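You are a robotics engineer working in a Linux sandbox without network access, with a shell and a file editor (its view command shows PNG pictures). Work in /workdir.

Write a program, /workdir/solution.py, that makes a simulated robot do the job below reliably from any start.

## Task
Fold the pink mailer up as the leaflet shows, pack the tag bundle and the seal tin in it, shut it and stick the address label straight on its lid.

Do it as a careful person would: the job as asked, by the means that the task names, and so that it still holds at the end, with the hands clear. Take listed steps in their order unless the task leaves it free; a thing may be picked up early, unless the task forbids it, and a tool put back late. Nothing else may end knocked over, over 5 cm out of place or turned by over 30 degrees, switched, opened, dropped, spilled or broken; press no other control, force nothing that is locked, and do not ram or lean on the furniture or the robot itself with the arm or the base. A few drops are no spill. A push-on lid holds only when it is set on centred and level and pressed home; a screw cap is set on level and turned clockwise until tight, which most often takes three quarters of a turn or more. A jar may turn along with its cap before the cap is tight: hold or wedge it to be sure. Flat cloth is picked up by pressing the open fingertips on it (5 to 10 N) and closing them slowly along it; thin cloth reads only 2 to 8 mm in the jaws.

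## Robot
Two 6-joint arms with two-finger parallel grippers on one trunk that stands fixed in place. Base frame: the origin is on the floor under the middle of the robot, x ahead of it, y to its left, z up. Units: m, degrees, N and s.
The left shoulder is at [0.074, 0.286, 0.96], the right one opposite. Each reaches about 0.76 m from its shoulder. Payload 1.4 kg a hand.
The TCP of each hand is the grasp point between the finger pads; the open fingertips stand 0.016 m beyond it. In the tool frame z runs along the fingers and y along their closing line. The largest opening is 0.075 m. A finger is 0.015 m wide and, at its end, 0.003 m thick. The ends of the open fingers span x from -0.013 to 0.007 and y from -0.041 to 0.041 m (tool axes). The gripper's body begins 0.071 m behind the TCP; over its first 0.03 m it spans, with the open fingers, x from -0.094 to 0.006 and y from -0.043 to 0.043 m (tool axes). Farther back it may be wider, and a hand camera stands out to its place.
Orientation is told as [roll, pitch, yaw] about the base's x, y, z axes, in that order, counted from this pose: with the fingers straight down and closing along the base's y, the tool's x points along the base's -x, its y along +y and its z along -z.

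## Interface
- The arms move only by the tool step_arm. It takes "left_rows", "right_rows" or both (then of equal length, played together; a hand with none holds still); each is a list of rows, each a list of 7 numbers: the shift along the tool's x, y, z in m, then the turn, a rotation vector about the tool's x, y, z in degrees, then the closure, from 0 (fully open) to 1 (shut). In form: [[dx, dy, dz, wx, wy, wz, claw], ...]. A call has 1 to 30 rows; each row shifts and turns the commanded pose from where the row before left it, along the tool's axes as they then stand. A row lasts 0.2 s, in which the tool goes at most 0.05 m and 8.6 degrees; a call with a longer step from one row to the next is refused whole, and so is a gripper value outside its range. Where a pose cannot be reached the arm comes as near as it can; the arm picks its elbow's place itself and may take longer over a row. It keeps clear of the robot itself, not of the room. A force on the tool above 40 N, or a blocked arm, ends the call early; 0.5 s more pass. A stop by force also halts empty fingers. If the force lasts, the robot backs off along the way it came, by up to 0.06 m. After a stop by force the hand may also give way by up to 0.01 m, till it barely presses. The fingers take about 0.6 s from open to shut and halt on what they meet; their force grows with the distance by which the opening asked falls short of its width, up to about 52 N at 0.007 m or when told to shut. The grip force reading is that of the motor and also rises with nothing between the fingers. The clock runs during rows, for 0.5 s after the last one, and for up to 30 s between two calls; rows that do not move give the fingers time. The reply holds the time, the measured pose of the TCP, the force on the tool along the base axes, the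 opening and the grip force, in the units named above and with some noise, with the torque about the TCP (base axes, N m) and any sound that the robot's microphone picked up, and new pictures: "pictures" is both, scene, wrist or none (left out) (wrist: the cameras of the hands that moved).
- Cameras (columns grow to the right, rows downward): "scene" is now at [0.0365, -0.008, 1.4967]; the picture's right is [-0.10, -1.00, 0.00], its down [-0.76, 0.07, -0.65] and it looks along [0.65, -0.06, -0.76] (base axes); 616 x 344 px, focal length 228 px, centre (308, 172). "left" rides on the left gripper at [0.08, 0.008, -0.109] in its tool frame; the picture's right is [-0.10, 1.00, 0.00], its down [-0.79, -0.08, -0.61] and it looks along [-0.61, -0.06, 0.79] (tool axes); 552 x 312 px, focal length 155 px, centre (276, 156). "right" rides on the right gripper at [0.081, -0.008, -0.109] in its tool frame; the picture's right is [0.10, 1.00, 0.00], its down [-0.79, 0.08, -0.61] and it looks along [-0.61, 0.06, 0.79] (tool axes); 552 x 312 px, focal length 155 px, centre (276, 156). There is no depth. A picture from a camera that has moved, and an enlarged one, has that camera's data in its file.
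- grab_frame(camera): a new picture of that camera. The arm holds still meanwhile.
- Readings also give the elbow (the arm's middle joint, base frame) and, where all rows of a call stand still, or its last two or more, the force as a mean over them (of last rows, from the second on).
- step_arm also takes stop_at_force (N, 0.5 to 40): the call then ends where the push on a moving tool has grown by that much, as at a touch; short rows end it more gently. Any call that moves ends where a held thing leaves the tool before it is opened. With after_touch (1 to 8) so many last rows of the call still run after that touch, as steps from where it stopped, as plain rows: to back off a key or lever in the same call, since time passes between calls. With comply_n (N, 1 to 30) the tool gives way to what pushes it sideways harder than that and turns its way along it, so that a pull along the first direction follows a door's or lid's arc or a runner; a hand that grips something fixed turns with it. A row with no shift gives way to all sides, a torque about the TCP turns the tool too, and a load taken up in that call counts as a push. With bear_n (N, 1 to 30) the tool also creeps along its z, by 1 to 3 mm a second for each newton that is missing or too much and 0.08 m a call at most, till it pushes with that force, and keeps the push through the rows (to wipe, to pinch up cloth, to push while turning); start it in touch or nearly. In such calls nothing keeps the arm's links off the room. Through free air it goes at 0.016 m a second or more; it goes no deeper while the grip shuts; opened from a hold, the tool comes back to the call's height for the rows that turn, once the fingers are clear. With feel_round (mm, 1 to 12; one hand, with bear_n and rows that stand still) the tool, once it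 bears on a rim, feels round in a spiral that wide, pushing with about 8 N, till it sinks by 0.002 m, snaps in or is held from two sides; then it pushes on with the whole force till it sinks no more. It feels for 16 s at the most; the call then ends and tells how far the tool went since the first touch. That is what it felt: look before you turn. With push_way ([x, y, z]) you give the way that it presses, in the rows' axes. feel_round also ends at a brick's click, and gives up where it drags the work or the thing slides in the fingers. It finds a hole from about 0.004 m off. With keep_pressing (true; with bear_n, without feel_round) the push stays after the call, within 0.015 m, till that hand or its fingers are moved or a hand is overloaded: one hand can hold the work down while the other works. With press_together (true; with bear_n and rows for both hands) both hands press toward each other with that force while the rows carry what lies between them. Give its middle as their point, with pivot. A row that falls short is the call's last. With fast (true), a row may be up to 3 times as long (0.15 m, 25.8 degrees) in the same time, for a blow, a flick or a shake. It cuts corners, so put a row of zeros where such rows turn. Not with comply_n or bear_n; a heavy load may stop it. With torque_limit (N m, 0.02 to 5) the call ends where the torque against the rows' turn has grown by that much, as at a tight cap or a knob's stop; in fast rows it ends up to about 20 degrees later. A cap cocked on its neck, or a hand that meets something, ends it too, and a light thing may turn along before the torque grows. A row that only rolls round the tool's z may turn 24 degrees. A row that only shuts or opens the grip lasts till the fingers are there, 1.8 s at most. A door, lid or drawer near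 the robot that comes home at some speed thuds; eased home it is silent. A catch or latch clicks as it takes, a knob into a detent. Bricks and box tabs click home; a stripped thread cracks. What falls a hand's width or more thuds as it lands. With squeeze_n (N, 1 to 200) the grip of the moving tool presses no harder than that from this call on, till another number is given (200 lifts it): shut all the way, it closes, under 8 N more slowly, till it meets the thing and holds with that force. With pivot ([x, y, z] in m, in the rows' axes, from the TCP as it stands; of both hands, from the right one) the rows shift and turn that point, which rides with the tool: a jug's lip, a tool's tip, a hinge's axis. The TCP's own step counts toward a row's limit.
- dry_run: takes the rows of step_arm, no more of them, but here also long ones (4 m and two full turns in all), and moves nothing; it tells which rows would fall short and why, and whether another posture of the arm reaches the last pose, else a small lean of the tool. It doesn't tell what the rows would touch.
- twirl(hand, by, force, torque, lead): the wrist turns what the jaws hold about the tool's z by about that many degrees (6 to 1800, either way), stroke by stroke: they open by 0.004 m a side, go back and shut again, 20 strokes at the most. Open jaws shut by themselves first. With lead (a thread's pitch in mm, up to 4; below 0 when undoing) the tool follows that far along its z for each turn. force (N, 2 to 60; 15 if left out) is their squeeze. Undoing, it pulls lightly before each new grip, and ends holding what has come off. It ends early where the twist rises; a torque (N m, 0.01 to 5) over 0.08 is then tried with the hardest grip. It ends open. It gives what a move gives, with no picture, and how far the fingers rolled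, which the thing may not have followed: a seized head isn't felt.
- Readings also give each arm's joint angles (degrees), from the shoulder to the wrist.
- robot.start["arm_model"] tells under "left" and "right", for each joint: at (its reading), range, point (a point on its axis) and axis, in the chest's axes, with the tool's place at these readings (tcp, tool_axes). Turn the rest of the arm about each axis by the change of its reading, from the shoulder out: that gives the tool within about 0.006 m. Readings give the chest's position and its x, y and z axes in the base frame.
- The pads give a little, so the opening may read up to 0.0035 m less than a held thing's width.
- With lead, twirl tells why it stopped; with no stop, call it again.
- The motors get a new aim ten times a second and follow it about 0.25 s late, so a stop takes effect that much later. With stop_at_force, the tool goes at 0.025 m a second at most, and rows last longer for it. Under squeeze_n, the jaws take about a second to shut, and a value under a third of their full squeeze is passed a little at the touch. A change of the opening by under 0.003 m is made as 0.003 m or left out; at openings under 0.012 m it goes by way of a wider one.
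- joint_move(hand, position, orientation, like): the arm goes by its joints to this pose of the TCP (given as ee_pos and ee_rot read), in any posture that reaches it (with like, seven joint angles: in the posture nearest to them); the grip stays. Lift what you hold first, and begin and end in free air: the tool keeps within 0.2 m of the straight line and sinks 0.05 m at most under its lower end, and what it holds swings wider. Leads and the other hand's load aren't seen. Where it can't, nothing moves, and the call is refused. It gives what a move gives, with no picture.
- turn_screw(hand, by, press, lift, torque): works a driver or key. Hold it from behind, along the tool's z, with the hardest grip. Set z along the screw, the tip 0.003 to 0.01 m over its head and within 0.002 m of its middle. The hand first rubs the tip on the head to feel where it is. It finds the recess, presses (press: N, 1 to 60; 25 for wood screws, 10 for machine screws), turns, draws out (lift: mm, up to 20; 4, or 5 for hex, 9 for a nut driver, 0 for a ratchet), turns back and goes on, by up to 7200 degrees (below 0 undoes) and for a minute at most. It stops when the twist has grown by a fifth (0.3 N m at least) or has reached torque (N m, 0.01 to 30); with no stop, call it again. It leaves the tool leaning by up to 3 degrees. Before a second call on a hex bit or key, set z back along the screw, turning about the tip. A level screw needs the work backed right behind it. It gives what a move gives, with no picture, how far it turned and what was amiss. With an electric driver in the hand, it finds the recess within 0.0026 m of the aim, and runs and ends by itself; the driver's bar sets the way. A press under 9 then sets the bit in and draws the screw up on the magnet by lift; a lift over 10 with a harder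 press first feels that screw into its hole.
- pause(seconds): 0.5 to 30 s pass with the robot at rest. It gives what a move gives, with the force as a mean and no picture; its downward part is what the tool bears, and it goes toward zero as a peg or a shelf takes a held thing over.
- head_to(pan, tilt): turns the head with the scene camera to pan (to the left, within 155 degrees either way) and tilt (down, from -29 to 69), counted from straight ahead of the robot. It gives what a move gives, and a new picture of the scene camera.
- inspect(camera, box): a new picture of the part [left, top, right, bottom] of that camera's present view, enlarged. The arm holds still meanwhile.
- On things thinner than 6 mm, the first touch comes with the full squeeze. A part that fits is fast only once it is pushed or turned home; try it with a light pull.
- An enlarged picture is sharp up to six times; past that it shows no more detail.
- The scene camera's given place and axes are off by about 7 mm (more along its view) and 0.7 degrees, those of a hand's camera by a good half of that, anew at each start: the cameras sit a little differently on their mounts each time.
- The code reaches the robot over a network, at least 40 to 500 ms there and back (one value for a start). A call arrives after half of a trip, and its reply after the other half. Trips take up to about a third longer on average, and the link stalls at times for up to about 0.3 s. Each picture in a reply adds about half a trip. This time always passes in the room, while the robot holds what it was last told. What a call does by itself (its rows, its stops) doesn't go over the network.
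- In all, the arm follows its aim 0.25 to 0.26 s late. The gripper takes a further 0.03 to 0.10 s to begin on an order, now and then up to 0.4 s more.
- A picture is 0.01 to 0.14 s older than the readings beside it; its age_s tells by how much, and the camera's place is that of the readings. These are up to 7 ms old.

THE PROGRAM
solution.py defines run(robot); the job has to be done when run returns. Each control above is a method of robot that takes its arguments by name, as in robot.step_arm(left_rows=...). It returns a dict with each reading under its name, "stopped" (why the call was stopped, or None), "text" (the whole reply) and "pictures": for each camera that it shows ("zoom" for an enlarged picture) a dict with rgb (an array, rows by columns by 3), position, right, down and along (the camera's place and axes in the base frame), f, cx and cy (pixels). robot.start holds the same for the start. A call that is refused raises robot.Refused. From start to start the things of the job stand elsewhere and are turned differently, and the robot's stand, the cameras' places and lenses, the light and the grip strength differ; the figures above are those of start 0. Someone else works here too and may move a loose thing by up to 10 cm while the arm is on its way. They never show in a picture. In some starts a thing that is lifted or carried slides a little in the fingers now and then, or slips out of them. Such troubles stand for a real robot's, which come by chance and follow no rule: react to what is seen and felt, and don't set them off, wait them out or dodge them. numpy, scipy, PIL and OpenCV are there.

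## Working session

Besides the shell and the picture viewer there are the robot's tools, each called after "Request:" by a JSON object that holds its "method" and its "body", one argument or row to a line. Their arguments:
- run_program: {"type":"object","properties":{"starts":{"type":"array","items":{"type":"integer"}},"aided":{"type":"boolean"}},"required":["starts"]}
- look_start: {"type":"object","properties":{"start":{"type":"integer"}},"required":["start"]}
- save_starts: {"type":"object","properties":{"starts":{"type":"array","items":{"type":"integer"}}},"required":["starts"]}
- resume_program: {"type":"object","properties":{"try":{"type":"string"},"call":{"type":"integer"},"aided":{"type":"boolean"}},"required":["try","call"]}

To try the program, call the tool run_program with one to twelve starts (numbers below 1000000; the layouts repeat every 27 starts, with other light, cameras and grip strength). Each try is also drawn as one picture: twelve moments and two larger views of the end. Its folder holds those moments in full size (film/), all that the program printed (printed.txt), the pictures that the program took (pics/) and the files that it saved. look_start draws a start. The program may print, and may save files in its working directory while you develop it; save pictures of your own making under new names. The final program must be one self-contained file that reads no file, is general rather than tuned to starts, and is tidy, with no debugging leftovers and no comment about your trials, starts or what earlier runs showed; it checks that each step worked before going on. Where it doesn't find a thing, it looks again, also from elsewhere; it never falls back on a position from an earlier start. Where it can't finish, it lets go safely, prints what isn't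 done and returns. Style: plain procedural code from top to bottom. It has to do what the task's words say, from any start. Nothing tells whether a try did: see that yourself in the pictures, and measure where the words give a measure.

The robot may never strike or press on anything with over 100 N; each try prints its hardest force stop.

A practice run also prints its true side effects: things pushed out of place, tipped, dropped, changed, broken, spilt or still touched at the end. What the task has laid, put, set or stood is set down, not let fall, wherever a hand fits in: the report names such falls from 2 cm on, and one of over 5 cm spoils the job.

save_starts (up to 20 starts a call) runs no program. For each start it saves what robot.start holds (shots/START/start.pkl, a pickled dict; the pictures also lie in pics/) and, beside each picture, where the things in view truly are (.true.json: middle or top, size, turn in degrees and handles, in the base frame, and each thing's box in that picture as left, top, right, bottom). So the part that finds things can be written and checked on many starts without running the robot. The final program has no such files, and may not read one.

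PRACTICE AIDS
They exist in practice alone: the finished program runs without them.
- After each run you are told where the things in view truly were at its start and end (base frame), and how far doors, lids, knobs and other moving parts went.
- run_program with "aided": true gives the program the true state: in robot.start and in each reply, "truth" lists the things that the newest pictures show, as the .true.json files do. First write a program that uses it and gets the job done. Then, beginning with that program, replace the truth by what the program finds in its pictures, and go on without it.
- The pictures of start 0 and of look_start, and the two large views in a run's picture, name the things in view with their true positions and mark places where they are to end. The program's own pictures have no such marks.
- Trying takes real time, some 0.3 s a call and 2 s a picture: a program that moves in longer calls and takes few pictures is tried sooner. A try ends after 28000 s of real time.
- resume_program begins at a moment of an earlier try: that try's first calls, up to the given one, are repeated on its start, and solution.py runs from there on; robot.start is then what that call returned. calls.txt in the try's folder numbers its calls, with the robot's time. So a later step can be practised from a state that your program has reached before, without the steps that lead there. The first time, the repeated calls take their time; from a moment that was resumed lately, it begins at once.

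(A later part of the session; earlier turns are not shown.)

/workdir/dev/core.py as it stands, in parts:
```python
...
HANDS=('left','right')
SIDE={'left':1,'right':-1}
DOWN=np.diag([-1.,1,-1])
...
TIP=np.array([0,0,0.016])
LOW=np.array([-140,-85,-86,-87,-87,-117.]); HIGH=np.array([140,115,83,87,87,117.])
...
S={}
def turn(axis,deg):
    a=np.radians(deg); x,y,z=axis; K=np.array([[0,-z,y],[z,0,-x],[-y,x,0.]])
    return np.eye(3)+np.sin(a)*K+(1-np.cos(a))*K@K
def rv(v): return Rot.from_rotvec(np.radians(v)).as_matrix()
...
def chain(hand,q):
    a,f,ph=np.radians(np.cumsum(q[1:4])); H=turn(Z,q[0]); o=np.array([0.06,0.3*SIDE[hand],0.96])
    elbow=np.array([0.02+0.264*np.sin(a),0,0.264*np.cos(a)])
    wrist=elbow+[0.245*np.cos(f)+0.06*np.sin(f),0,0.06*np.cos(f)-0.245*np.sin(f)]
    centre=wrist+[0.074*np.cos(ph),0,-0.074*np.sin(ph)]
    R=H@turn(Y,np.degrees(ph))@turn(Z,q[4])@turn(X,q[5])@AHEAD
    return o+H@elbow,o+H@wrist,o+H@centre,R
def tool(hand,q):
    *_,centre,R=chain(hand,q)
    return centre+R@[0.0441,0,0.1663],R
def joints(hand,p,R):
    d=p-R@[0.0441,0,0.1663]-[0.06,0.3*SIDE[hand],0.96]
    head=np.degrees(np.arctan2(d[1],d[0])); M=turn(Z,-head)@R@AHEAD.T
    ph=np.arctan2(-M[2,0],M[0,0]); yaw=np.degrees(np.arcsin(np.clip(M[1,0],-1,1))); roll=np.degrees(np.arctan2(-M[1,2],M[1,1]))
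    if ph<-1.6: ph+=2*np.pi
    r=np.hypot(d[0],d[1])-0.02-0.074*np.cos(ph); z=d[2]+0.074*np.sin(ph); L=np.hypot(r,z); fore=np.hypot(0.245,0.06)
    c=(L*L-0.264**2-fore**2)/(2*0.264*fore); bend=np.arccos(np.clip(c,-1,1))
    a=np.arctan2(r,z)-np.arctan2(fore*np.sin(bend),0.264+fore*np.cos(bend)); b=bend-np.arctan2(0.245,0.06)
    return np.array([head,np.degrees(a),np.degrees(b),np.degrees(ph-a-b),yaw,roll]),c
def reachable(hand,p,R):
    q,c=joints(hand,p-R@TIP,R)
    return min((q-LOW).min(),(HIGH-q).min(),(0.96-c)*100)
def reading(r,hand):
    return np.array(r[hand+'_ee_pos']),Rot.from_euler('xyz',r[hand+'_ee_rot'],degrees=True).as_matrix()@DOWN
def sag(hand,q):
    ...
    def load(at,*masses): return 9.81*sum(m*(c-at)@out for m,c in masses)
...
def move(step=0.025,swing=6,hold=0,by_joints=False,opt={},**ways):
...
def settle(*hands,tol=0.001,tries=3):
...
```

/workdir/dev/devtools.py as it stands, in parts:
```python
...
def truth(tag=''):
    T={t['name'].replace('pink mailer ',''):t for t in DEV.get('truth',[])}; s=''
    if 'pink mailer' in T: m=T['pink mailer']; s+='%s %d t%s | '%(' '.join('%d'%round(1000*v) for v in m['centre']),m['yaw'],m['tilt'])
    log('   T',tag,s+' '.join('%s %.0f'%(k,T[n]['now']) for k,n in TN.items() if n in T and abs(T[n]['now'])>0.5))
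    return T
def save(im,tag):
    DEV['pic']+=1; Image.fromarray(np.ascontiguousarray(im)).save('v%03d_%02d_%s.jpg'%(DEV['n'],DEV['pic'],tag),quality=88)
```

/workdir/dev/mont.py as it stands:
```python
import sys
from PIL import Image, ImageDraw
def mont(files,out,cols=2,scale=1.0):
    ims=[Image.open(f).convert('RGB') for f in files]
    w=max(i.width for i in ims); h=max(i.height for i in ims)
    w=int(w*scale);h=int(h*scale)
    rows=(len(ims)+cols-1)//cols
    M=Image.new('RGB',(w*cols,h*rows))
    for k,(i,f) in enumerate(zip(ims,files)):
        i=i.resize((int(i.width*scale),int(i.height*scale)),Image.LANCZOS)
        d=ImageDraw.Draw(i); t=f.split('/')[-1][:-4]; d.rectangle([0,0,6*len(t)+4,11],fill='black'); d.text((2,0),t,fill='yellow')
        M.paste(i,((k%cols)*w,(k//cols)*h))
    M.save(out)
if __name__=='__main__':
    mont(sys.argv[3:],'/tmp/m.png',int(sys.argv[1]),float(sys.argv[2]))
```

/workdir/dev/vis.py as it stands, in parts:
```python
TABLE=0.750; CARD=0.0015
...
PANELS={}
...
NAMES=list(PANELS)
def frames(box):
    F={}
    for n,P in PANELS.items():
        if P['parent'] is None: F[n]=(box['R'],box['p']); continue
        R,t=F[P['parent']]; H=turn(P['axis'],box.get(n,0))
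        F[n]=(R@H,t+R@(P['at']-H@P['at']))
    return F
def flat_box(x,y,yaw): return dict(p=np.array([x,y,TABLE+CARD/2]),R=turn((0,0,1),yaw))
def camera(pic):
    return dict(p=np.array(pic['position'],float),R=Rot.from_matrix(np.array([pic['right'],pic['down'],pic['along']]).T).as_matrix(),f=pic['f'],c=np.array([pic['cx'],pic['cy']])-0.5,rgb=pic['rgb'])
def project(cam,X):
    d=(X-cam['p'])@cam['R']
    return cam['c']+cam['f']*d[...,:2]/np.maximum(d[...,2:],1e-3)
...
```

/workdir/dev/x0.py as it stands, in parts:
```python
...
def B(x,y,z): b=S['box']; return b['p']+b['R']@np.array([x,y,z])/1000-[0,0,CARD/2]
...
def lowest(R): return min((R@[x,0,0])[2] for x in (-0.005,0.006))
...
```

```bash
cd /workdir; cat dev/vis.py; cat dev/devtools.py; cat dev/x0.py; cat dev/build.py; cat dev/v.sh
```

```text
TABLE=0.750; CARD=0.0015
def mirrored(half): return half+[(-x,y) for x,y in half[::-1]]
PANELS={}
def add_panel(name,parent,at,axis,poly,free):
    PANELS[name]=dict(parent=parent,at=np.array([*at,0])/1000.,axis=np.array([*axis,0.]),poly=np.c_[np.array(poly,float),np.zeros(len(poly))]/1000.,free=free)
add_panel('base',None,(0,0),(1,0),[(85.8,-56),(85.8,56),(-85.8,56),(-85.8,-56)],[])
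add_panel('front','base',(0,-56),(-1,0),mirrored([(83.5,-56),(83.5,-113.3),(11.2,-113.3),(8.6,-107.2),(4.2,-103.9)]),range(1,8))
add_panel('back','base',(0,56),(1,0),mirrored([(83.5,56),(83.5,113.8)]),[])
add_panel('lid','back',(0,113.8),(1,0),mirrored([(78,113.8),(78,223.4)]),[])
add_panel('tuck','lid',(0,223.4),(1,0),mirrored([(73.3,223.4),(73.3,255),(71.6,263),(66.8,270.6),(60,275.5),(51.5,277.3)]),range(0,11))
for s,k in ((1,'R'),(-1,'L')):
    def sided(poly,t=1): return [(s*x,t*y) for x,y in poly]
    ear=[(83.5,58.5),(135.3,58.5),(135.3,96.3),(110.5,110.7),(83.5,112.2)]
    add_panel('fear'+k,'front',(s*83.5,0),(0,-s),sided(ear,-1),range(4))
    add_panel('bear'+k,'back',(s*83.5,0),(0,-s),sided(ear),range(4))
    add_panel('outer'+k,'base',(s*85.8,0),(0,-s),sided([(85.8,-56.8),(143.8,-56.8),(143.8,56.8),(85.8,56.8)]),[0,2])
    add_panel('top'+k,'outer'+k,(s*143.8,0),(0,-s),sided([(143.8,-54),(148.6,-53.5),(148.6,53.5),(143.8,54)]),[0,2])
    add_panel('inner'+k,'top'+k,(s*148.6,0),(0,-s),sided([(148.6,-53.5),(205.3,-50.7),(205.3,50.7),(148.6,53.5)]),range(3))
    add_panel('wing'+k,'lid',(s*78,0),(0,-s),sided([(78,115),(93,121.3),(102.5,128.5),(113,140.5),(127.4,163),(127.4,202),(78,219.8)]),range(6))
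NAMES=list(PANELS)
def frames(box):
    F={}
    for n,P in PANELS.items():
        if P['parent'] is None: F[n]=(box['R'],box['p']); continue
        R,t=F[P['parent']]; H=turn(P['axis'],box.get(n,0))
        F[n]=(R@H,t+R@(P['at']-H@P['at']))
    return F
def flat_box(x,y,yaw): return dict(p=np.array([x,y,TABLE+CARD/2]),R=turn((0,0,1),yaw))
def camera(pic):
    return dict(p=np.array(pic['position'],float),R=Rot.from_matrix(np.array([pic['right'],pic['down'],pic['along']]).T).as_matrix(),f=pic['f'],c=np.array([pic['cx'],pic['cy']])-0.5,rgb=pic['rgb'])
def project(cam,X):
    d=(X-cam['p'])@cam['R']
    return cam['c']+cam['f']*d[...,:2]/np.maximum(d[...,2:],1e-3)
def ground(cam,uv,z):
    d=np.concatenate([(np.asarray(uv,float)-cam['c'])/cam['f'],np.ones(np.shape(uv)[:-1]+(1,))],-1)@cam['R'].T
    return cam['p']+d*((z-cam['p'][2])/d[...,2:])
def classes(rgb):
    a=cv2.GaussianBlur(rgb.astype('f4'),(0,0),0.7); r,g,b=a[...,0],a[...,1],a[...,2]
    rg=(r-g)/(r+g+20); bg=(b-g)/(b+g+20)
    lit=np.clip((r-45)/20,0,1)
    pink=np.clip((rg-0.04)/0.05,0,1)*np.clip((bg+0.16)/0.14,0,1)*lit
    wood=np.clip((rg-0.04)/0.05,0,1)*np.clip((-0.02-bg)/0.14,0,1)*lit
    return pink,wood
def edge_samples(step):
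    S=[]
    for k,(n,P) in enumerate(PANELS.items()):
        poly=P['poly']; area=np.cross(poly,np.roll(poly,-1,0))[:,2].sum()
        for i in range(len(poly)):
            a,b=poly[i],poly[(i+1)%len(poly)]; L=np.linalg.norm(b-a); m=int(round(L/step)); t=(b-a)/L
            out=np.sign(area)*np.array([t[1],-t[0],0])
            S+=[(k,*(a+(b-a)*(j+0.5)/m),*t,*out) for j in range(m)]
    S=np.array(S); return S[:,0].astype(int),S[:,1:4],S[:,4:7],S[:,7:10]
SAMPLES=edge_samples(0.005)
def placed(box):
    F=frames(box); k,X,T,O=SAMPLES
    R=np.array([F[n][0] for n in NAMES])[k]; t=np.array([F[n][1] for n in NAMES])[k]
    return np.einsum('nij,nj->ni',R,X)+t,R
def silhouette(box,cam,shape):
    m=np.zeros(shape[:2],'u1')
    for n,(R,t) in frames(box).items():
        X=PANELS[n]['poly']@R.T+t
        if ((X-cam['p'])@cam['R'][:,2]).min()>0.01: cv2.fillPoly(m,[np.round(project(cam,X)*16).astype('i4')],1,shift=4)
    return m
def sample(img,uv): return map_coordinates(img,[uv[...,1],uv[...,0]],order=1,cval=0.0)
def match_outline(box,cam,reach):
    if 'pink' not in cam: cam['pink'],cam['wood']=classes(cam['rgb'])
    X,R=placed(box); k,_,T,O=SAMPLES; N=R[:,:,2]
    lift=N*np.sign(np.sum(N*(cam['p']-X),1))[:,None]*CARD/2; X=X+lift
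    uv=project(cam,X); t=project(cam,X+1e-3*np.einsum('nij,nj->ni',R,T))-uv; o=project(cam,X+1e-3*np.einsum('nij,nj->ni',R,O))-uv
    n=np.c_[t[:,1],-t[:,0]]; n/=np.linalg.norm(n,axis=1,keepdims=True)+1e-9; n*=np.sign(np.sum(n*o,1))[:,None]
    H,W=cam['pink'].shape; sil=silhouette(box,cam,(H,W)).astype('f4')
    depth=(X-cam['p'])@cam['R'][:,2]
    ok=(depth>0.03)&(uv[:,0]>3)&(uv[:,0]<W-4)&(uv[:,1]>3)&(uv[:,1]<H-4)&(sample(sil,uv+2.5*n)<0.1)&(sample(sil,uv+5*n)<0.1)&(sample(sil,uv-2.5*n)>0.9)
    i=np.flatnonzero(ok); s=np.arange(-reach-4,reach+4.1,0.5)
    P=uv[i,None]+s[None,:,None]*n[i,None]; pk=sample(cam['pink'],P); wd=sample(cam['wood'],P)
    cp=np.cumsum(pk,1); cw=np.cumsum(wd,1); j=np.arange(8,len(s)-8)
    score=(cp[:,j]-cp[:,j-7])/7*(cw[:,j+7]-cw[:,j])/7
    b=np.argmax(score*(1-0.3*(s[j]/reach)**2),1); q=score[np.arange(len(i)),b]; b=j[b]
    win=b[:,None]+np.arange(-5,6); rows=np.arange(len(i))[:,None]
    frac=pk[rows,win]/(pk[rows,win]+wd[rows,win]+1e-3)
    off=s[b]-2.75+0.5*frac.sum(1)
    good=q>0.4; i=i[good]
    return dict(i=i,uv=uv[i]+off[good,None]*n[i],n=n[i],lift=lift[i],tried=int(ok.sum()))
def fit(make,x,sigma,reaches,prior=None):
    x=np.array(x,float); sigma=np.array(sigma,float); x0=x.copy() if prior is None else prior
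    for reach in reaches:
        box,cams=make(x); M=[match_outline(box,c,reach) for c in cams]
        def resid(x):
            box,cams=make(x); X=placed(box)[0]
            return np.concatenate([np.sum((project(c,X[m['i']]+m['lift'])-m['uv'])*m['n'],1) for c,m in zip(cams,M)])
        r=resid(x); J=np.array([(resid(x+np.eye(len(x))[k]*sigma[k]*0.01)-r)/0.01 for k in range(len(x))]).T
        d=np.zeros(len(x))
        for scale in (max(reach/2,1),max(reach/4,0.8),max(reach/8,0.6)):
            w=1/(1+((r+J@d)/scale)**2)**2/ max(scale,1.5)**2
            A=J.T@(J*w[:,None])+np.eye(len(x)); d=-np.linalg.solve(A,J.T@(w*r)+(x-x0)/sigma)
        x=x+d*sigma
    e=r+J@d
    return x,dict(n=int((abs(e)<1.2).sum()),tried=sum(m['tried'] for m in M),rms=float(np.median(abs(e))) if len(e) else 9,sd=np.sqrt(np.diag(np.linalg.inv(A)))*sigma,M=M)
def moved(cam,x,about):
    Q=rv(x[3:6]); return dict(cam,R=Q@cam['R'],p=about+Q@(cam['p']-about)+x[:3])
def draw(box,cam,M=None,k=2):
    im=cv2.resize(np.ascontiguousarray(cam['rgb']),None,fx=k,fy=k,interpolation=cv2.INTER_CUBIC)
    for n,(R,t) in frames(box).items():
        X=PANELS[n]['poly']@R.T+t
        if ((X-cam['p'])@cam['R'][:,2]).min()>0.01: cv2.polylines(im,[np.round(((project(cam,X)+0.5)*k-0.5)*16).astype('i4')],True,(0,255,0),1,cv2.LINE_AA,4)
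    if M:
        for u in M['uv']: cv2.circle(im,tuple(np.round((u+0.5)*k-0.5).astype(int)),1,(0,0,255),-1)
    return im
import pickle,base64,copy,time,os
from PIL import Image
np.set_printoptions(precision=4,suppress=True,linewidth=170)
DEV=dict(n=0,states={},pic=0)
def log(*a):
    with open('log.txt','a') as f: print('[%d]'%DEV['n'],*a,file=f)
class Counted:
    def __init__(s,robot): s._r=robot; s.start=robot.start; s.Refused=robot.Refused
    def __getattr__(s,name):
        def call(**kw):
            r=getattr(s._r,name)(**kw); DEV['n']+=1
            if isinstance(r,dict):
                if 'truth' in r and r.get('pictures'): DEV['truth']=r['truth']
                if r.get('sound') or r.get('heard') or any(w in r['text'] for w in ('click','thud','crack','sound','heard')): log('  SOUND',[l for l in r['text'].split('\n') if any(w in l for w in ('click','thud','crack','sound','heard'))])
            return r
        return call
def mark(tag):
    st={k:v for k,v in S.items() if k not in('robot','r')}; st['r']={k:v for k,v in S['r'].items() if k not in ('pictures','truth')}
    with open('mark_%s.pkl'%tag,'wb') as f: pickle.dump((DEV['n'],st),f)
    log('MARK',tag,DEV['n'])
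def restore(robot,blob):
    n,st=pickle.loads(base64.b64decode(blob)); S.update(st); S['robot']=robot; DEV['n']=n
def show(h,tag=''):
    p,R=where(h); g=S[h]['goal']; r=S['r']; b=S.get('box',dict(R=np.eye(3),p=np.zeros(3)))
    log(tag,h,'tip',((p-b['p'])@b['R']*1000).round(1),'err',((p-g[0])@b['R']*1000).round(1),'F',(np.array(r[h+'_ft_force'])@b['R']).round(1),'gap',r[h+'_finger_gap'],'q',read_q(h).round())
TN={'front':'front wall','back':'back wall','lid':'lid','tuck':'tuck flap'}
for k,w in (('L','left'),('R','right')): TN.update({'fear'+k:w+' front ear','bear'+k:w+' back ear','outer'+k:w+' outer wall','top'+k:w+' wall top','inner'+k:w+' inner wall','wing'+k:w+' lid wing'})
def truth(tag=''):
    T={t['name'].replace('pink mailer ',''):t for t in DEV.get('truth',[])}; s=''
    if 'pink mailer' in T: m=T['pink mailer']; s+='%s %d t%s | '%(' '.join('%d'%round(1000*v) for v in m['centre']),m['yaw'],m['tilt'])
    log('   T',tag,s+' '.join('%s %.0f'%(k,T[n]['now']) for k,n in TN.items() if n in T and abs(T[n]['now'])>0.5))
    return T
def save(im,tag):
    DEV['pic']+=1; Image.fromarray(np.ascontiguousarray(im)).save('v%03d_%02d_%s.jpg'%(DEV['n'],DEV['pic'],tag),quality=88)
CALS={'left':[-0.0683, 0.5226, -1.417, 0.4635, 0.0662, 2.3595, 0.0003, 0.0004, -0.0006, 0.2715, 0.5747, 0.0307, 0.1602, 0.5395, 0.8909, -0.2518],
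'right':[1.1784, -0.6413, 0.0474, -2.4869, -2.6436, 2.2348, -0.0029, -0.0006, -0.0078, 0.0862, 0.1709, 0.0624, 0.3335, -0.0056, 0.6651, -0.1357]}
def B(x,y,z): b=S['box']; return b['p']+b['R']@np.array([x,y,z])/1000-[0,0,CARD/2]
def BR(z,x): return S['box']['R']@aimed(z,x)
def lean(t,az): t,az=np.radians([t,az]); return np.array([np.sin(t)*np.cos(az),np.sin(t)*np.sin(az),-np.cos(t)])
def dirn(az): return np.array([np.cos(np.radians(az)),np.sin(np.radians(az)),0])
def zoom_at(X,w,tag,cam='scene'):
    c=S['scene']; u,v=project(c,X); h=w*344/616
    r=S['robot'].inspect(camera=cam,box=[int(u-w),int(v-h),int(u+w),int(v+h)]); save(r['pictures']['zoom']['rgb'],tag); truth(tag)
def peek(h,tag,w=110):
    u,v=290,150; hh=w*312/552
    r=S['robot'].inspect(camera=h,box=[int(max(0,u-w)),int(max(0,v-hh)),int(min(552,u+w)),int(min(312,v+hh))]); save(r['pictures']['zoom']['rgb'],tag); truth(tag)
def setup(robot):
    begin(robot)
    for h in HANDS: S[h]['cal']=np.array(CALS[h]); S[h]['goal']=where(h)
    S['box']=flat_box(0.428,0.124,-103)
    r=robot.head_to(pan=12,tilt=58); S['scene']=camera(r['pictures']['scene'])
def retruth(h='left'):
    m=[t for t in DEV['truth'] if t['name']=='pink mailer'][0]; S['box'].update(flat_box(*m['centre'][:2],m['yaw']))
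def PP(name,pt,**ang):
    R,t=frames(dict(S['box'],**ang))[name]; return R@(np.array(pt,float)/1000)+t
def tipoff(R,n,claw):
    V=np.array([[x,y,0] for x in (-0.005,0.006) for y in ((-0.003,0.003) if claw==1 else (0,))])@R.T
    return V[np.argmax(V@n)]@n*n
def press(h,p,R,F=6,claw=1):
    move(**{h:[(p+[0,0,0.012],R,claw)]}); settle(h,tries=1); move(**{h:[(p,R,claw),(p,R,claw,[0,0,-F/2]),(p,R,claw,[0,0,-F])]},step=0.006)
def up(h,z=0.1,claw=None):
    p=S[h]['goal'][0]; move(**{h:[(p,None,claw),(p*[1,1,0]+[0,0,TABLE+z],None,claw)]})
def over(h,p,R,claw,z=0.12):
    move(**{h:[(p*[1,1,0]+[0,0,TABLE+z],R,claw)]},by_joints=True)
def lowest(R): return min((R@[x,0,0])[2] for x in (-0.005,0.006))
def BV(*v): return S['box']['R']@np.array(v,float)
import sys,base64,pickle
parts=['dev/core.py','dev/vis.py','dev/devtools.py']
src=''.join(open(p).read()+'\n' for p in parts)
for a in sys.argv[1:]:
    if a.endswith('.pkl'):
        b=open(a,'rb').read(); src+='BLOB=%r\n'%base64.b64encode(b); print('resume at call',pickle.loads(b)[0])
for a in sys.argv[1:]:
    if a.endswith('.py'): src+=open(a).read()+'\n'
open('solution.py','w').write(src); compile(src,'solution.py','exec')
#!/bin/bash
# usage: v.sh [cols scale pattern]
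d=${D:-$(ls -dt /workdir/runs/*/ | head -1)}; echo $d; [ -z "$Q" ] && cat $d/log.txt | cut -c1-${C:-230}; tail -5 $d/printed.txt
python3 /workdir/dev/mont.py ${1:-3} ${2:-0.8} $(ls $d/v*${3}*.jpg)
```

```bash
cd /workdir; cat dev/e12.py; echo ------; cat dev/e15.py; echo -----; cat dev/e14.py; echo; cat dev/mont.py; ls start0/pics; ls runs/021_start0 runs/021_start0/film | head -50
```

```text
TARGET={'front':((-45,-113.3),(0,-1,0),57,'front'),'ear':((-135.3,-78),(-1,0,0),52,'fearL'),'side':((-205.3,0),(-1,0,0),119,'innerL'),'wing':((-127.4,182),(-1,0,0),49,'wingL')}
def flick(name,t,side,F,N,speed):
    h='left'; edge,out,L,key=TARGET[name]; out=BV(*out); along=np.cross(Z,out)
    if name=='wing': side=25
    x=along*np.sign(along@BV(1,-1,0) if name=='front' else along@BV(0,-1,0)); s=np.radians(side)*(-1 if name=='front' else 1)
    R=turn(along,t)@aimed(-Z*np.cos(s)-x*np.sin(s),x); claw=0
    c=R[:,1]*0.0375*np.sign(R[:,1]@out)+Z*lowest(R)
    E=B(*edge,0)
    P=lambda d,z,F=0,N=0:(E-out*d/1000+Z*z/1000-c,R,claw,-out*F-Z*N)
    if reachable(h,*P(0,0)[:2])<0: return
    over(h,P(-4,0)[0],R,claw,0.05); move(left=P(-4,8)); settle(h,tries=2); move(left=[P(-4,0),P(-4,0,0,2),P(-4,0,0,4)],step=0.004,hold=1); e0=where(h)[0]+c-E
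    move(left=[P(-2,0,F/2,4),P(0,0,F,4),P(0,0,F,(N+4)/2),P(0,0,F,N)],step=0.004,hold=1)
    e=where(h)[0]+c-E; d0=-e@out*1000
    move(left=[P(0,0,F,0),P(1,14,F,0)],step=speed/1000,hold=1); e1=where(h)[0]+c-E
    S['robot'].inspect(camera='left',box=[200,100,380,200]); T={t['name'].replace('pink mailer ',''):t for t in DEV['truth']}
    ang={k:round(T[n]['now']) for k,n in TN.items() if n in T and abs(T[n]['now'])>0.5}; ok=sum(ang.values())>3
    log('OK  ' if ok else 'fail',name,'t',t,'s',side,'F',F,'N',N,'v',speed,'| %.1f z %.1f in %.1f z %.1f -> %.1f z %.1f'%(-e0@out*1000,e0[2]*1000,d0,e[2]*1000,-e1@out*1000,e1[2]*1000),ang)
    if 'pink mailer' in T: retruth()
    move(left=[P(-15,14),P(-15,30)])
    if ang: move(left=[P(15,30),P(15,0,0,4),P(15,20)],step=0.012)
def run(robot):
    robot=Counted(robot); restore(robot,BLOB); up('left'); g=np.random.default_rng(2)
    for name,n in (('side',10),('wing',10),('front',18)):
            for k in range(n):
                flick(name,int(g.choice([3,5,8])),int(g.choice([0,0,15])),float(g.choice([3,4.5,6])),int(g.choice([1,2,3])),int(g.choice([2,6])))
------
def run(robot):
    robot=Counted(robot); restore(robot,BLOB); up('left',0.13); up('right',0.13)
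    RL=BR(-Z,-X); over('left',B(-10,92,0),RL,0); press('left',B(-10,92,1.5),RL,14,0); show('left','hold')
    h='right'; out=BV(0,-1,0); along=np.cross(Z,out); x=BV(1,0,0); x0=35
    def Q(p,t,F=np.zeros(3),side=0):
        s=np.radians(side); R=turn(along,t)@aimed(-Z*np.cos(s)-x*np.sin(s),x); c=R[:,1]*0.0375*np.sign(R[:,1]@out)+Z*lowest(R)
        return (p-c,R,0,F)
    def P(a,r,t,F=0,N=0,dz=0):
        e=out*np.cos(np.radians(a))+Z*np.sin(np.radians(a)); return Q(B(x0,56,dz)+e*r/1000,t,-e*F-Z*N)
    over(h,*P(0,174,3)[:2],0); move(right=P(0,174,3,dz=8)); settle(h,tries=2)
    move(right=[P(0,174,3),P(0,174,3,0,2),P(0,174,3,0,4)],step=0.004,hold=1)
    move(right=[P(0,172,3,1.5,4),P(0,169,3,3,4),P(0,169,3,3,3),P(0,169,3,3,2)],step=0.004,hold=1); show(h,'in'); peek(h,'in',100)
    for a0,a1 in ((0,8),(8,16),(16,24),(24,32),(32,40),(40,48)):
        move(right=[P(a,np.interp(a,[0,20,48],[169,168,150]),np.interp(a,[6,30],[3,30]),np.interp(a,[16,36],[3,0])) for a in range(a0,a1+1,2)],step=0.008,hold=1); show(h,a1); peek(h,'a%d'%a1,120)
    zoom_at(B(0,0,50),110,'top'); mark('b')
    move(right=[P(a,np.interp(a,[10,48],[152,150]),35) for a in range(48,9,-4)],step=0.012,hold=1); peek(h,'low',120)
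    up('left',0.08); zoom_at(B(0,0,50),110,'let'); mark('c')
-----
def ang():
    S['robot'].inspect(camera='left',box=[200,100,380,200]); T={t['name'].replace('pink mailer ',''):t for t in DEV['truth']}
    return T['front wall']['now'] if 'front wall' in T else -99
def run(robot):
    robot=Counted(robot); restore(robot,BLOB); h='left'; up(h)
    move(right=[(None,None,1,[0,0,-17])])
    def P(a,r,t,F=0,N=0,side=0,dz=0):
        out=BV(0,-1,0); along=np.cross(Z,out); x=BV(1,0,0); H=B(-45,-56,0)
        s=-np.radians(side); R=turn(along,t)@aimed(-Z*np.cos(s)-x*np.sin(s),x); c=R[:,1]*0.0375*np.sign(R[:,1]@out)+Z*lowest(R)
        e=out*np.cos(np.radians(a))+Z*np.sin(np.radians(a)); return (H+e*r/1000-c+Z*dz/1000,R,0,-e*F-Z*N)
    def lift(t,F,stops):
        move(left=[P(0,70,t,dz=20),P(0,62,t,dz=8)]); settle(h,tries=2)
        move(left=[P(0,62,t),P(0,62,t,0,2),P(0,62,t,0,4)],step=0.004,hold=1)
        move(left=[P(0,60,t,F/2,5),P(0,57,t,F,5),P(0,57,t,F,4),P(0,57,t,F,3)],step=0.004,hold=1); s=''; a0=0
        for a in stops:
            move(left=[P(b,57,t,F) for b in np.arange(a0,a+1,3)],hold=1); a0=a; e=(where(h)[0]-P(a,57,t)[0])@S['box']['R']*1000
            s+=' | %d: %.0f (%.0f %.0f)'%(a,ang(),e[1],e[2])
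        move(left=[P(a,57,t),P(a,75,t)]); log('t',t,'F',F,s,'rest',ang()); retruth()
    def flatten(): move(left=[P(0,75,10,dz=50),P(0,45,10,dz=50),P(0,45,10,0,6),P(0,45,10,dz=20)],step=0.012); log('flat',ang())
    for F in (3.5,5,7): lift(3,F,(3,6,9,15,24)); flatten()
    lift(3,4,(9,15)); lift(12,4,(9,15,24)); lift(25,3,(15,30)); flatten()
    lift(3,4,(15,)); lift(20,3,(9,15,30)); flatten()

import sys
from PIL import Image, ImageDraw
def mont(files,out,cols=2,scale=1.0):
    ims=[Image.open(f).convert('RGB') for f in files]
    w=max(i.width for i in ims); h=max(i.height for i in ims)
    w=int(w*scale);h=int(h*scale)
    rows=(len(ims)+cols-1)//cols
    M=Image.new('RGB',(w*cols,h*rows))
    for k,(i,f) in enumerate(zip(ims,files)):
        i=i.resize((int(i.width*scale),int(i.height*scale)),Image.LANCZOS)
        d=ImageDraw.Draw(i); t=f.split('/')[-1][:-4]; d.rectangle([0,0,6*len(t)+4,11],fill='black'); d.text((2,0),t,fill='yellow')
        M.paste(i,((k%cols)*w,(k//cols)*h))
    M.save(out)
if __name__=='__main__':
    mont(sys.argv[3:],'/tmp/m.png',int(sys.argv[1]),float(sys.argv[2]))
000_left.json
000_left.png
000_right.json
000_right.png
000_scene.json
000_scene.png
runs/021_start0:
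calls.txt
film
film.png
log.txt
mark_b.pkl
mark_c.pkl
pics
printed.txt
solution.py
v022_01_in.jpg
v024_02_a8.jpg
v026_03_a16.jpg
v028_04_a24.jpg
v030_05_a32.jpg
v032_06_a40.jpg
v034_07_a48.jpg
v035_08_top.jpg
v037_09_low.jpg
v039_10_let.jpg

runs/021_start0/film:
00_19s.png
01_25s.png
02_25s.png
03_31s.png
04_36s.png
05_36s.png
06_42s.png
07_42s.png
08_47s.png
09_53s.png
10_53s.png
11_57s.png
```

View /workdir/start0/pics/000_scene.png

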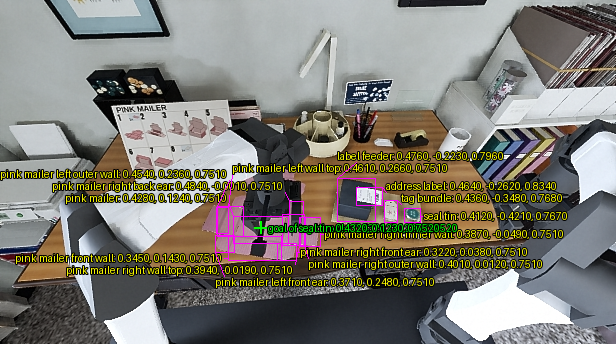

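```bash
cd /workdir; python3 -c "import black" 2>&1 | tail -1; python3 -c "import autopep8" 2>&1 | tail -1; python3 --version
python3 - <<'E'
import re
s=open('dev/core.py').read()
a=s.index('def joints(hand,p,R):'); b=s.index('def reading(r,hand)')
s=s[:a]+'''def joints(hand,p,R):
    d=p-R@[0.0441,0,0.1663]-[0.06,0.3*SIDE[hand],0.96]
    head=np.arctan2(d[...,1],d[...,0]); c,s=np.cos(head)[...,None],np.sin(head)[...,None]
    out,across=c*R[...,0,:]+s*R[...,1,:],c*R[...,1,:]-s*R[...,0,:]
    ph=(np.arctan2(-R[...,2,2],out[...,2])+1.6)%(2*np.pi)-1.6
    yaw=np.arcsin(np.clip(across[...,2],-1,1)); roll=np.arctan2(across[...,0],across[...,1])
    r=np.hypot(d[...,0],d[...,1])-0.02-0.074*np.cos(ph); z=d[...,2]+0.074*np.sin(ph); fore=np.hypot(0.245,0.06)
    c=(r*r+z*z-0.264**2-fore**2)/(2*0.264*fore); bend=np.arccos(np.clip(c,-1,1))
    a=np.arctan2(r,z)-np.arctan2(fore*np.sin(bend),0.264+fore*np.cos(bend)); b=bend-np.arctan2(0.245,0.06)
    return np.degrees(np.stack([head,a,b,ph-a-b,yaw,roll],-1)),c
def reachable(hand,p,R):
    q,c=joints(hand,p-R@TIP,R)
    return np.minimum(np.minimum(q-LOW,HIGH-q).min(-1),(0.96-c)*100)
'''+s[b:]
open('dev/core.py','w').write(s)
E
cat > dev/plan.py <<'E'
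from scipy.spatial.distance import cdist
OTHER={'left':'right','right':'left'}
FINGER=np.array([(x,3+0.3*d,-d) for d in (0,15,35,60,85) for x in (6,0.5-0.49*d,-5-0.98*d)])/1000
BODY=np.array([(x,y,-d) for x in (6,-27,-60,-94) for y in (-43,0,43) for d in (87,117)])/1000
BALLS=np.array([(-44,0,-130,33),(-44,0,-160,36),(85,0,-133,30),(50,0,-150,16),(15,0,-155,18)])/1000
TRUNK=np.array([(0.03,y,z,0.1) for y in (-0.2,-0.1,0,0.1,0.2) for z in (0.85,0.95)]+[(0,0,z,0.09) for z in (1.1,1.25,1.4)])
def thick(points,r=0.): return np.c_[points,np.full(len(points),r)]
def arm_balls(hand,tip,R):
    elbow,wrist,centre,_=chain(hand,joints(hand,tip-R@TIP,R)[0])
    return np.r_[np.c_[tip+BALLS[:,:3]@R.T,BALLS[:,3]],thick(np.r_[[centre],np.linspace(wrist,elbow,5)],0.045)]
def shape(hand,tip,R,claw):
    finger=FINGER+[0,0.0375*(1-claw),0]
    return np.r_[thick(tip+np.r_[finger,finger*[1,-1,1],BODY]@R.T),arm_balls(hand,tip,R)]
def gap(hand,tip,R,claw,things,fingers=True):
    x,y,z=((things[:,:3]-tip)@R*1000).T; y=np.abs(y); w=y-37.5*(1-claw)
    near=np.max([x-6,-94-x,y-43,z+87,-117-z],0)
    if fingers: near=np.minimum(near,np.max([x-6,(0.98*z-5-x)/1.4,-w,(w-3+0.3*z)/1.04,z,-z-87],0))
    balls=arm_balls(hand,tip,R)
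    near=np.minimum(near/1000,(cdist(things[:,:3],balls[:,:3])-balls[:,3]).min(1))
    return (near-things[:,3]).min()
def headroom(hand,tip,R,claw):
    s=shape(hand,tip,R,claw); high=np.linalg.norm(s[:,:3]-tip,axis=1)>0.065
    return min((s[high,2]-s[high,3]).min()-TABLE,(cdist(s[:-4,:3],TRUNK[:,:3])-s[:-4,3:]-TRUNK[:,3]).min())
def panel_points(P):
    poly=P['poly']; rim=[np.linspace(a,b,int(np.linalg.norm(b-a)/0.009)+1,endpoint=False) for a,b in zip(poly,np.roll(poly,-1,0))]
    grid=[(x,y,0) for x in np.arange(poly[:,0].min()+0.008,poly[:,0].max(),0.016) for y in np.arange(poly[:,1].min()+0.008,poly[:,1].max(),0.016) if cv2.pointPolygonTest(poly[:,:2].astype('f4'),(x,y),False)>0]
    return np.concatenate(rim+[np.reshape(grid,(-1,3))])
POINTS={n:panel_points(P) for n,P in PANELS.items()}
def card(box,names=NAMES):
    F=frames(box)
    return thick(np.concatenate([POINTS[n]@F[n][0].T+F[n][1] for n in names]),CARD/2)
def branch(name): return [name]+[m for n,P in PANELS.items() if P['parent']==name for m in branch(n)]
def raised(points): return points[points[:,2]>TABLE+0.004]
def around(hand):
    o=OTHER[hand]
    return np.r_[shape(o,*S[o]['goal'],S[o]['claw'])+[0,0,0,0.008],S['room']]
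def leanings(tilts,rolls=16):
    return np.array([rv(t*turn(Z,a)[:,0])@turn(Z,r)@DOWN for t in tilts for a in np.arange(0,360,22.5 if t else 360) for r in np.arange(rolls)*360/rolls])
def short(value,want): return max(0,1-value/want)**2*10
def best(options,extra):
    top=(np.inf,None)
    for cost,option in sorted(options,key=lambda o:o[0]):
        if cost>=top[0]: break
        cost+=extra(option,top[0]-cost)
        if cost<top[0]: top=(cost,option)
    return top
def tip_pose(hand,q):
    p,R=tool(hand,q); return p+R@TIP,R
def route(hand,tip,R,claw):
    things=np.r_[card(S['box']),around(hand)]; q0=joints(hand,S[hand]['goal'][0]-S[hand]['goal'][1]@TIP,S[hand]['goal'][1])[0]; q1=joints(hand,tip-R@TIP,R)[0]
    def room(q):
        pose=tip_pose(hand,q); return min(gap(hand,*pose,claw,things),headroom(hand,*pose,claw),pose[0][2]-TABLE)
    need=min(0.025,room(q0),room(q1)); rng=np.random.default_rng(0)
    def free(a,b,need):
        steps=np.linspace(a,b,int(np.abs((b-a)*[1,1,1,0.5,0.4,0.25]).max()/2.5)+3)[1:-1]
        return all(room(q)>need for q in steps[rng.permutation(len(steps))])
    if free(q0,q1,need-0.004): return [(tip,R,claw)]
    for k in range(400):
        vias=[np.clip(q0+f*(q1-q0)+rng.normal([0,-8,-8,10,0,0],[12,10,12,15,12,10])*(0.6+k/200),LOW+3,HIGH-3) for f in ([0.5],[0.1,0.9])[k%2]]
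        way=[q0,*vias,q1]
        if all(room(v)>need and reachable(hand,*tip_pose(hand,v))>2 for v in vias) and all(free(a,b,need-0.004-k*2e-5) for a,b in zip(way,way[1:])): return [(*tip_pose(hand,v),claw) for v in vias]+[(tip,R,claw)]
    raise RuntimeError('no free way for the %s hand'%hand)
def travel(hand,tip,R,claw): move(by_joints=True,**{hand:route(hand,tip,R,claw)})
E
cat > dev/off.py <<'E'
import sys,time
for p in ('core','vis','devtools','plan','x0')+tuple(sys.argv[1:]): exec(open('/workdir/dev/%s.py'%p).read())
log=print
E
cat > /tmp/t.py <<'E'
exec(open('/workdir/dev/off.py').read())
import glob
st=pickle.load(open('/workdir/shots/0/start.pkl','rb'))
for h in HANDS:
    p,R=reading(st,h); print(joints(h,p,R),st[h+'_joint angles'])
ims=[]
for k in (0,3):
    st=pickle.load(open('/workdir/shots/%d/start.pkl'%k,'rb')); cam=camera(st['pictures']['scene']); im=cv2.resize(cam['rgb'],None,fx=2,fy=2,interpolation=cv2.INTER_CUBIC)
    for h in HANDS:
        p,R=reading(st,h)
        for b in np.r_[shape(h,p+R@TIP,R,0),TRUNK[:10]]:
            u=project(cam,b[:3])*2; d=(b[:3]-cam['p'])@cam['R'][:,2]; cv2.circle(im,tuple(u.astype(int)),max(1,int(b[3]*cam['f']*2/d)),(0,255,0),1)
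    ims.append(im)
Image.fromarray(np.concatenate(ims)).save('/tmp/m.png')
b=flat_box(.4,.1,-90); c=card(b); print(len(c)); t=time.time()
for i in range(200): gap('left',p,R,0,c)
print((time.time()-t)/200)
E
python3 /tmp/t.py; sed -i "s#'dev/devtools.py'\]#'dev/devtools.py','dev/plan.py']#" dev/build.py
```

```text
ModuleNotFoundError: No module named 'black'
ModuleNotFoundError: No module named 'autopep8'
Python 3.13.15
(array([-45.1439,  19.5353, -14.788 ,  84.6153,   0.3518, -44.8407]), np.float64(0.4779067472883846)) [45.2, 19.5, 0.0, 75.3, 84.6, 90.4, 44.9]
(array([-45.5586,   2.9466,   3.5346,  82.5956,  -0.6306, -45.3618]), np.float64(0.1775353112274787)) [-45.5, 2.9, 0.0, 93.6, 82.6, 90.6, -45.3]
1084
0.00031830191612243654
```

View /tmp/m.png

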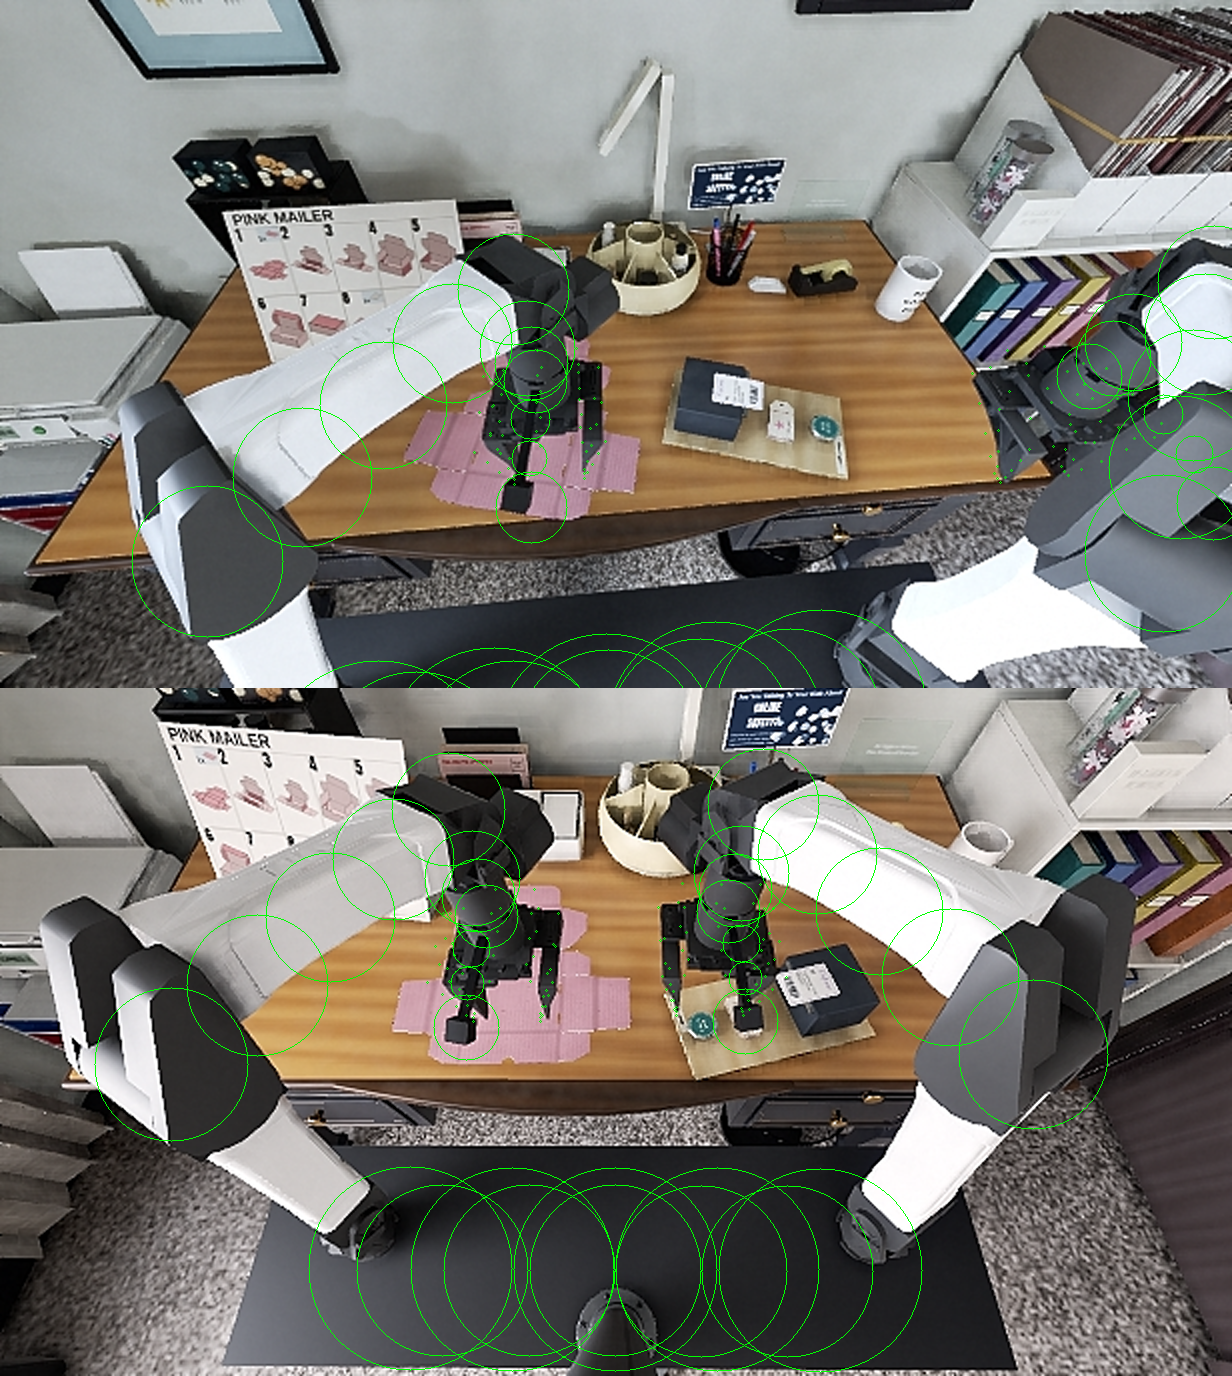

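```bash
cd /workdir; python3 - <<'E'
s=open('dev/plan.py').read()
s=s.replace("(85,0,-133,30)","(85,0,-133,25)")
s=s.replace("""    elbow,wrist,centre,_=chain(hand,joints(hand,tip-R@TIP,R)[0])
    return np.r_[np.c_[tip+BALLS[:,:3]@R.T,BALLS[:,3]],thick(np.r_[[centre],np.linspace(wrist,elbow,5)],0.045)]""","""    q=joints(hand,tip-R@TIP,R)[0]; elbow,wrist,centre,_=chain(hand,q); motor=centre+turn(Z,q[0])@turn(Y,q[1:4].sum())@Z*0.045
    return np.r_[np.c_[tip+BALLS[:,:3]@R.T,BALLS[:,3]],thick(np.r_[[centre,motor],np.linspace(wrist,elbow,6)],0.04)]""")
s=s.replace("for y in (-0.2,-0.1,0,0.1,0.2) for z","for y in np.arange(-0.35,0.4,0.07) for z").replace("s[:-4,","s[:-5,")
open('dev/plan.py','w').write(s)
E
cat > dev/acts.py <<'E'
def sweep(hand,poses): return np.concatenate([shape(hand,*p[:3]) for p in poses])+[0,0,0,0.008]
def strain(hand,poses,want=12): return short(min(reachable(hand,p[0],p[1]) for p in poses),want)
def crowding(hand,poses,things,want=0.025,limit=np.inf):
    cost=0
    for k,p in enumerate(poses):
        cost=max(cost,short(min(gap(hand,*p[:3],things[k] if isinstance(things,list) else things),headroom(hand,*p[:3])+0.01),want))
        if cost>limit: break
    return cost
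def plan_hold(hand,spots,inside,things,near):
    box=S['box']; options=[]
    for spot in spots:
        for az in np.arange(0,360,22.5):
            across=turn(Z,az)[:2,1]*37.5
            if not (inside(*(spot+across)) and inside(*(spot-across))): continue
            for t in (0,15,-15,30,-30,42,-42):
                R=box['R']@turn(Z,az)@turn(Y,t)@DOWN; tip=box['p']+box['R']@[*np.divide(spot,1000),CARD/2]-Z*lowest(R)
                options.append((strain(hand,[(tip,R),(tip-0.04*R[:,2],R)])+abs(t)/40+np.linalg.norm(np.subtract(spot,near))/80,(tip,R)))
    return best(options,lambda o,limit:crowding(hand,[(*o,0)],things,0.03))
def hold(hand,tip,R,force=15):
    travel(hand,tip-0.04*R[:,2],R,0); move(**{hand:(tip+0.008*Z,R,0)}); settle(hand,tries=2)
    move(step=0.008,**{hand:[(tip,R,0),(tip,R,0,-Z*force/3),(tip,R,0,-Z*force*2/3),(tip,R,0,-Z*force)]})
def back_off(hand,far=0.04,claw=None):
    tip,R=S[hand]['goal']; move(**{hand:[(tip,R,claw),(tip-far*R[:,2],R,claw)]})
def park(hand,claw=1):
    R=turn(Z,20*SIDE[hand])@turn(Y,-15)@DOWN; travel(hand,np.array([0.30,0.46*SIDE[hand],0.98]),R,claw)
def tipped(box,back,front):
    Q=box['R']@turn(X,-back)
    return dict(box,R=Q,p=box['p']+(box['R']-Q)@[0,0.056,0],back=back,front=front)
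def scoop_way(box,x0,side,flip):
    way=[]; states=[]
    for back,front,t,depth,out,claw,squeeze,down in [(0,0,4,-7,4,0,0,0),(0,0,4,0.7,4,0,0,0),(0,0,4,0.7,4,0,0,2),(0,0,4,0.7,4,0,0,4),(0,0,4,0.7,2,0,1.5,4),(0,0,4,0.7,0,0,3,4),(0,0,4,0.7,0,0,3,2),(0,0,4,0.7,0,0,3,0),
        (5,2,4,0,0,0,3,-0.3),(12,4,20,0,0,0,3,-0.4),(20,7,50,2,0,0,2,-0.5),(20,7,52,22,0,0,0,-0.5),(25,8,50,22,0,0.5,0,-0.5),(30,10,50,22,0,1,0,-0.7),
        (50,15,25,22,0,1,0,-0.8),(72,18,0,22,0,1,0,-0.8),(45,45,0,22,0,1,0,0),(20,75,-5,22,0,1,0,0),(0,100,-10,22,0,1,0,0)]:
        state=tipped(box,back,front); Q,o=frames(state)['front']; plane=box['R']@turn(X,t); R=plane@turn(Y,side)@turn(Z,flip)@DOWN
        tip=Q@[x0/1000,-0.1133-out/1000,0]+o+plane@[0,0.0375*(1-claw),-depth/1000-lowest(plane.T@R)]
        way.append((tip,R,claw,Q[:,1]*squeeze-Z*down)); states.append(state)
    return way,states
def plan_scoop(hand):
    options=[]
    for x0 in (-50,-30,30,50):
        for side in (0,8,-8,16,-16,24,-24):
            for flip in (0,180):
                way,states=scoop_way(S['box'],x0,side,flip); options.append((strain(hand,way)+(side/14)**2+abs(x0)/100,(way,states,x0,side,flip)))
    return best(options,lambda o,limit:crowding(hand,o[0][::2],S['room']))
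E
cat >> dev/x0.py <<'E'
LOOKS=[]
def look(tag='',w=95,z=60):
    c=S['scene']; u,v=project(c,B(0,10,z)); h=w*344/616
    r=S['robot'].inspect(camera='scene',box=[int(u-w),int(v-h),int(u+w),int(v+h)]); pic=r['pictures']['zoom']; save(pic['rgb'],tag); T=truth(tag); b=S['box']
    if 'pink mailer' in T and T['pink mailer']['centre'][2]<0.7525: b.update(flat_box(*T['pink mailer']['centre'][:2],T['pink mailer']['yaw']))
    for k,n in TN.items():
        if n in T: b[k]=T[n]['now']
    pickle.dump(dict(pic=pic,box=dict(b),truth=DEV['truth'],r={k:v for k,v in r.items() if k not in('pictures','truth')}),open('look%03d_%s.pkl'%(DEV['n'],tag),'wb'))
    return T
ROOM0=np.r_[thick(np.array([(x,y,0.8) for x in (0.44,0.51) for y in (-0.19,-0.26)]),0.04),thick(np.array([(0.62+0.25*(0.45-y)+0.3*(z-0.75),y,z) for y in np.arange(0.25,0.6,0.05) for z in (0.77,0.83,0.89,0.95)]),0.02)]
E
cat > /tmp/t.py <<'E'
exec(open('/workdir/dev/off.py').read()); exec(open('/workdir/dev/acts.py').read())
S.update(pickle.load(open('/workdir/runs/013_start0/mark_a.pkl','rb'))[1]); S['room']=ROOM0
for pose in ((0.428,0.124,-103),(0.40,0.15,-90),(0.40,0.15,-75),(0.44,0.17,-90)):
  S['box']=flat_box(*pose)
  for h in HANDS:
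    t=time.time(); c,(way,states,*par)=plan_scoop(h)
    things=np.r_[sweep(h,way),raised(np.concatenate([card(s) for s in states[9::2]])),S['room']]
    c2,o=plan_hold(OTHER[h],[np.array((x,85)) for x in (-40,-20,0,20,40)],lambda x,y:abs(x)<79 and 70<y<101,things,(par[0],85))
    print(pose,h,round(c,2),par,'hold',round(c2,2),((o[0]-S['box']['p'])@S['box']['R']*1000).round(),(o[1].T@S['box']['R'])[2].round(2),gap(OTHER[h],*o,0,things).round(3),round(time.time()-t,1))
E
python3 /tmp/t.py
```

```text
(0.428, 0.124, -103) left 0.3 [-30, 0, 0] hold 73.28 [-20.  85.   5.] [-0.26  0.62 -0.74] -0.051 0.4
(0.428, 0.124, -103) right 3.44 [50, 24, 180] hold 15.03 [-40.  85.   2.] [ 0.1   0.24 -0.97] -0.005 0.4
(0.4, 0.15, -90) left 0.3 [30, 0, 0] hold 78.0 [40. 85.  5.] [-0.26  0.62 -0.74] -0.053 0.4
(0.4, 0.15, -90) right 11.21 [50, 24, 180] hold 13.4 [-40.  85.   1.] [ 0.  0. -1.] -0.003 0.4
(0.4, 0.15, -75) left 0.3 [-30, 0, 0] hold 80.27 [ 0. 85.  5.] [-0.26  0.62 -0.74] -0.054 0.4
(0.4, 0.15, -75) right 16.96 [50, 24, 0] hold 12.46 [-20.  85.   1.] [ 0.  0. -1.] -0.002 0.5
(0.44, 0.17, -90) left 0.3 [-30, 0, 0] hold 106.74 [40. 85.  5.] [-0.26  0.62 -0.74] -0.067 0.4
(0.44, 0.17, -90) right 79.86 [50, 24, 0] hold 12.68 [-40.  85.   2.] [-0.1   0.24 -0.97] -0.002 0.4
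```

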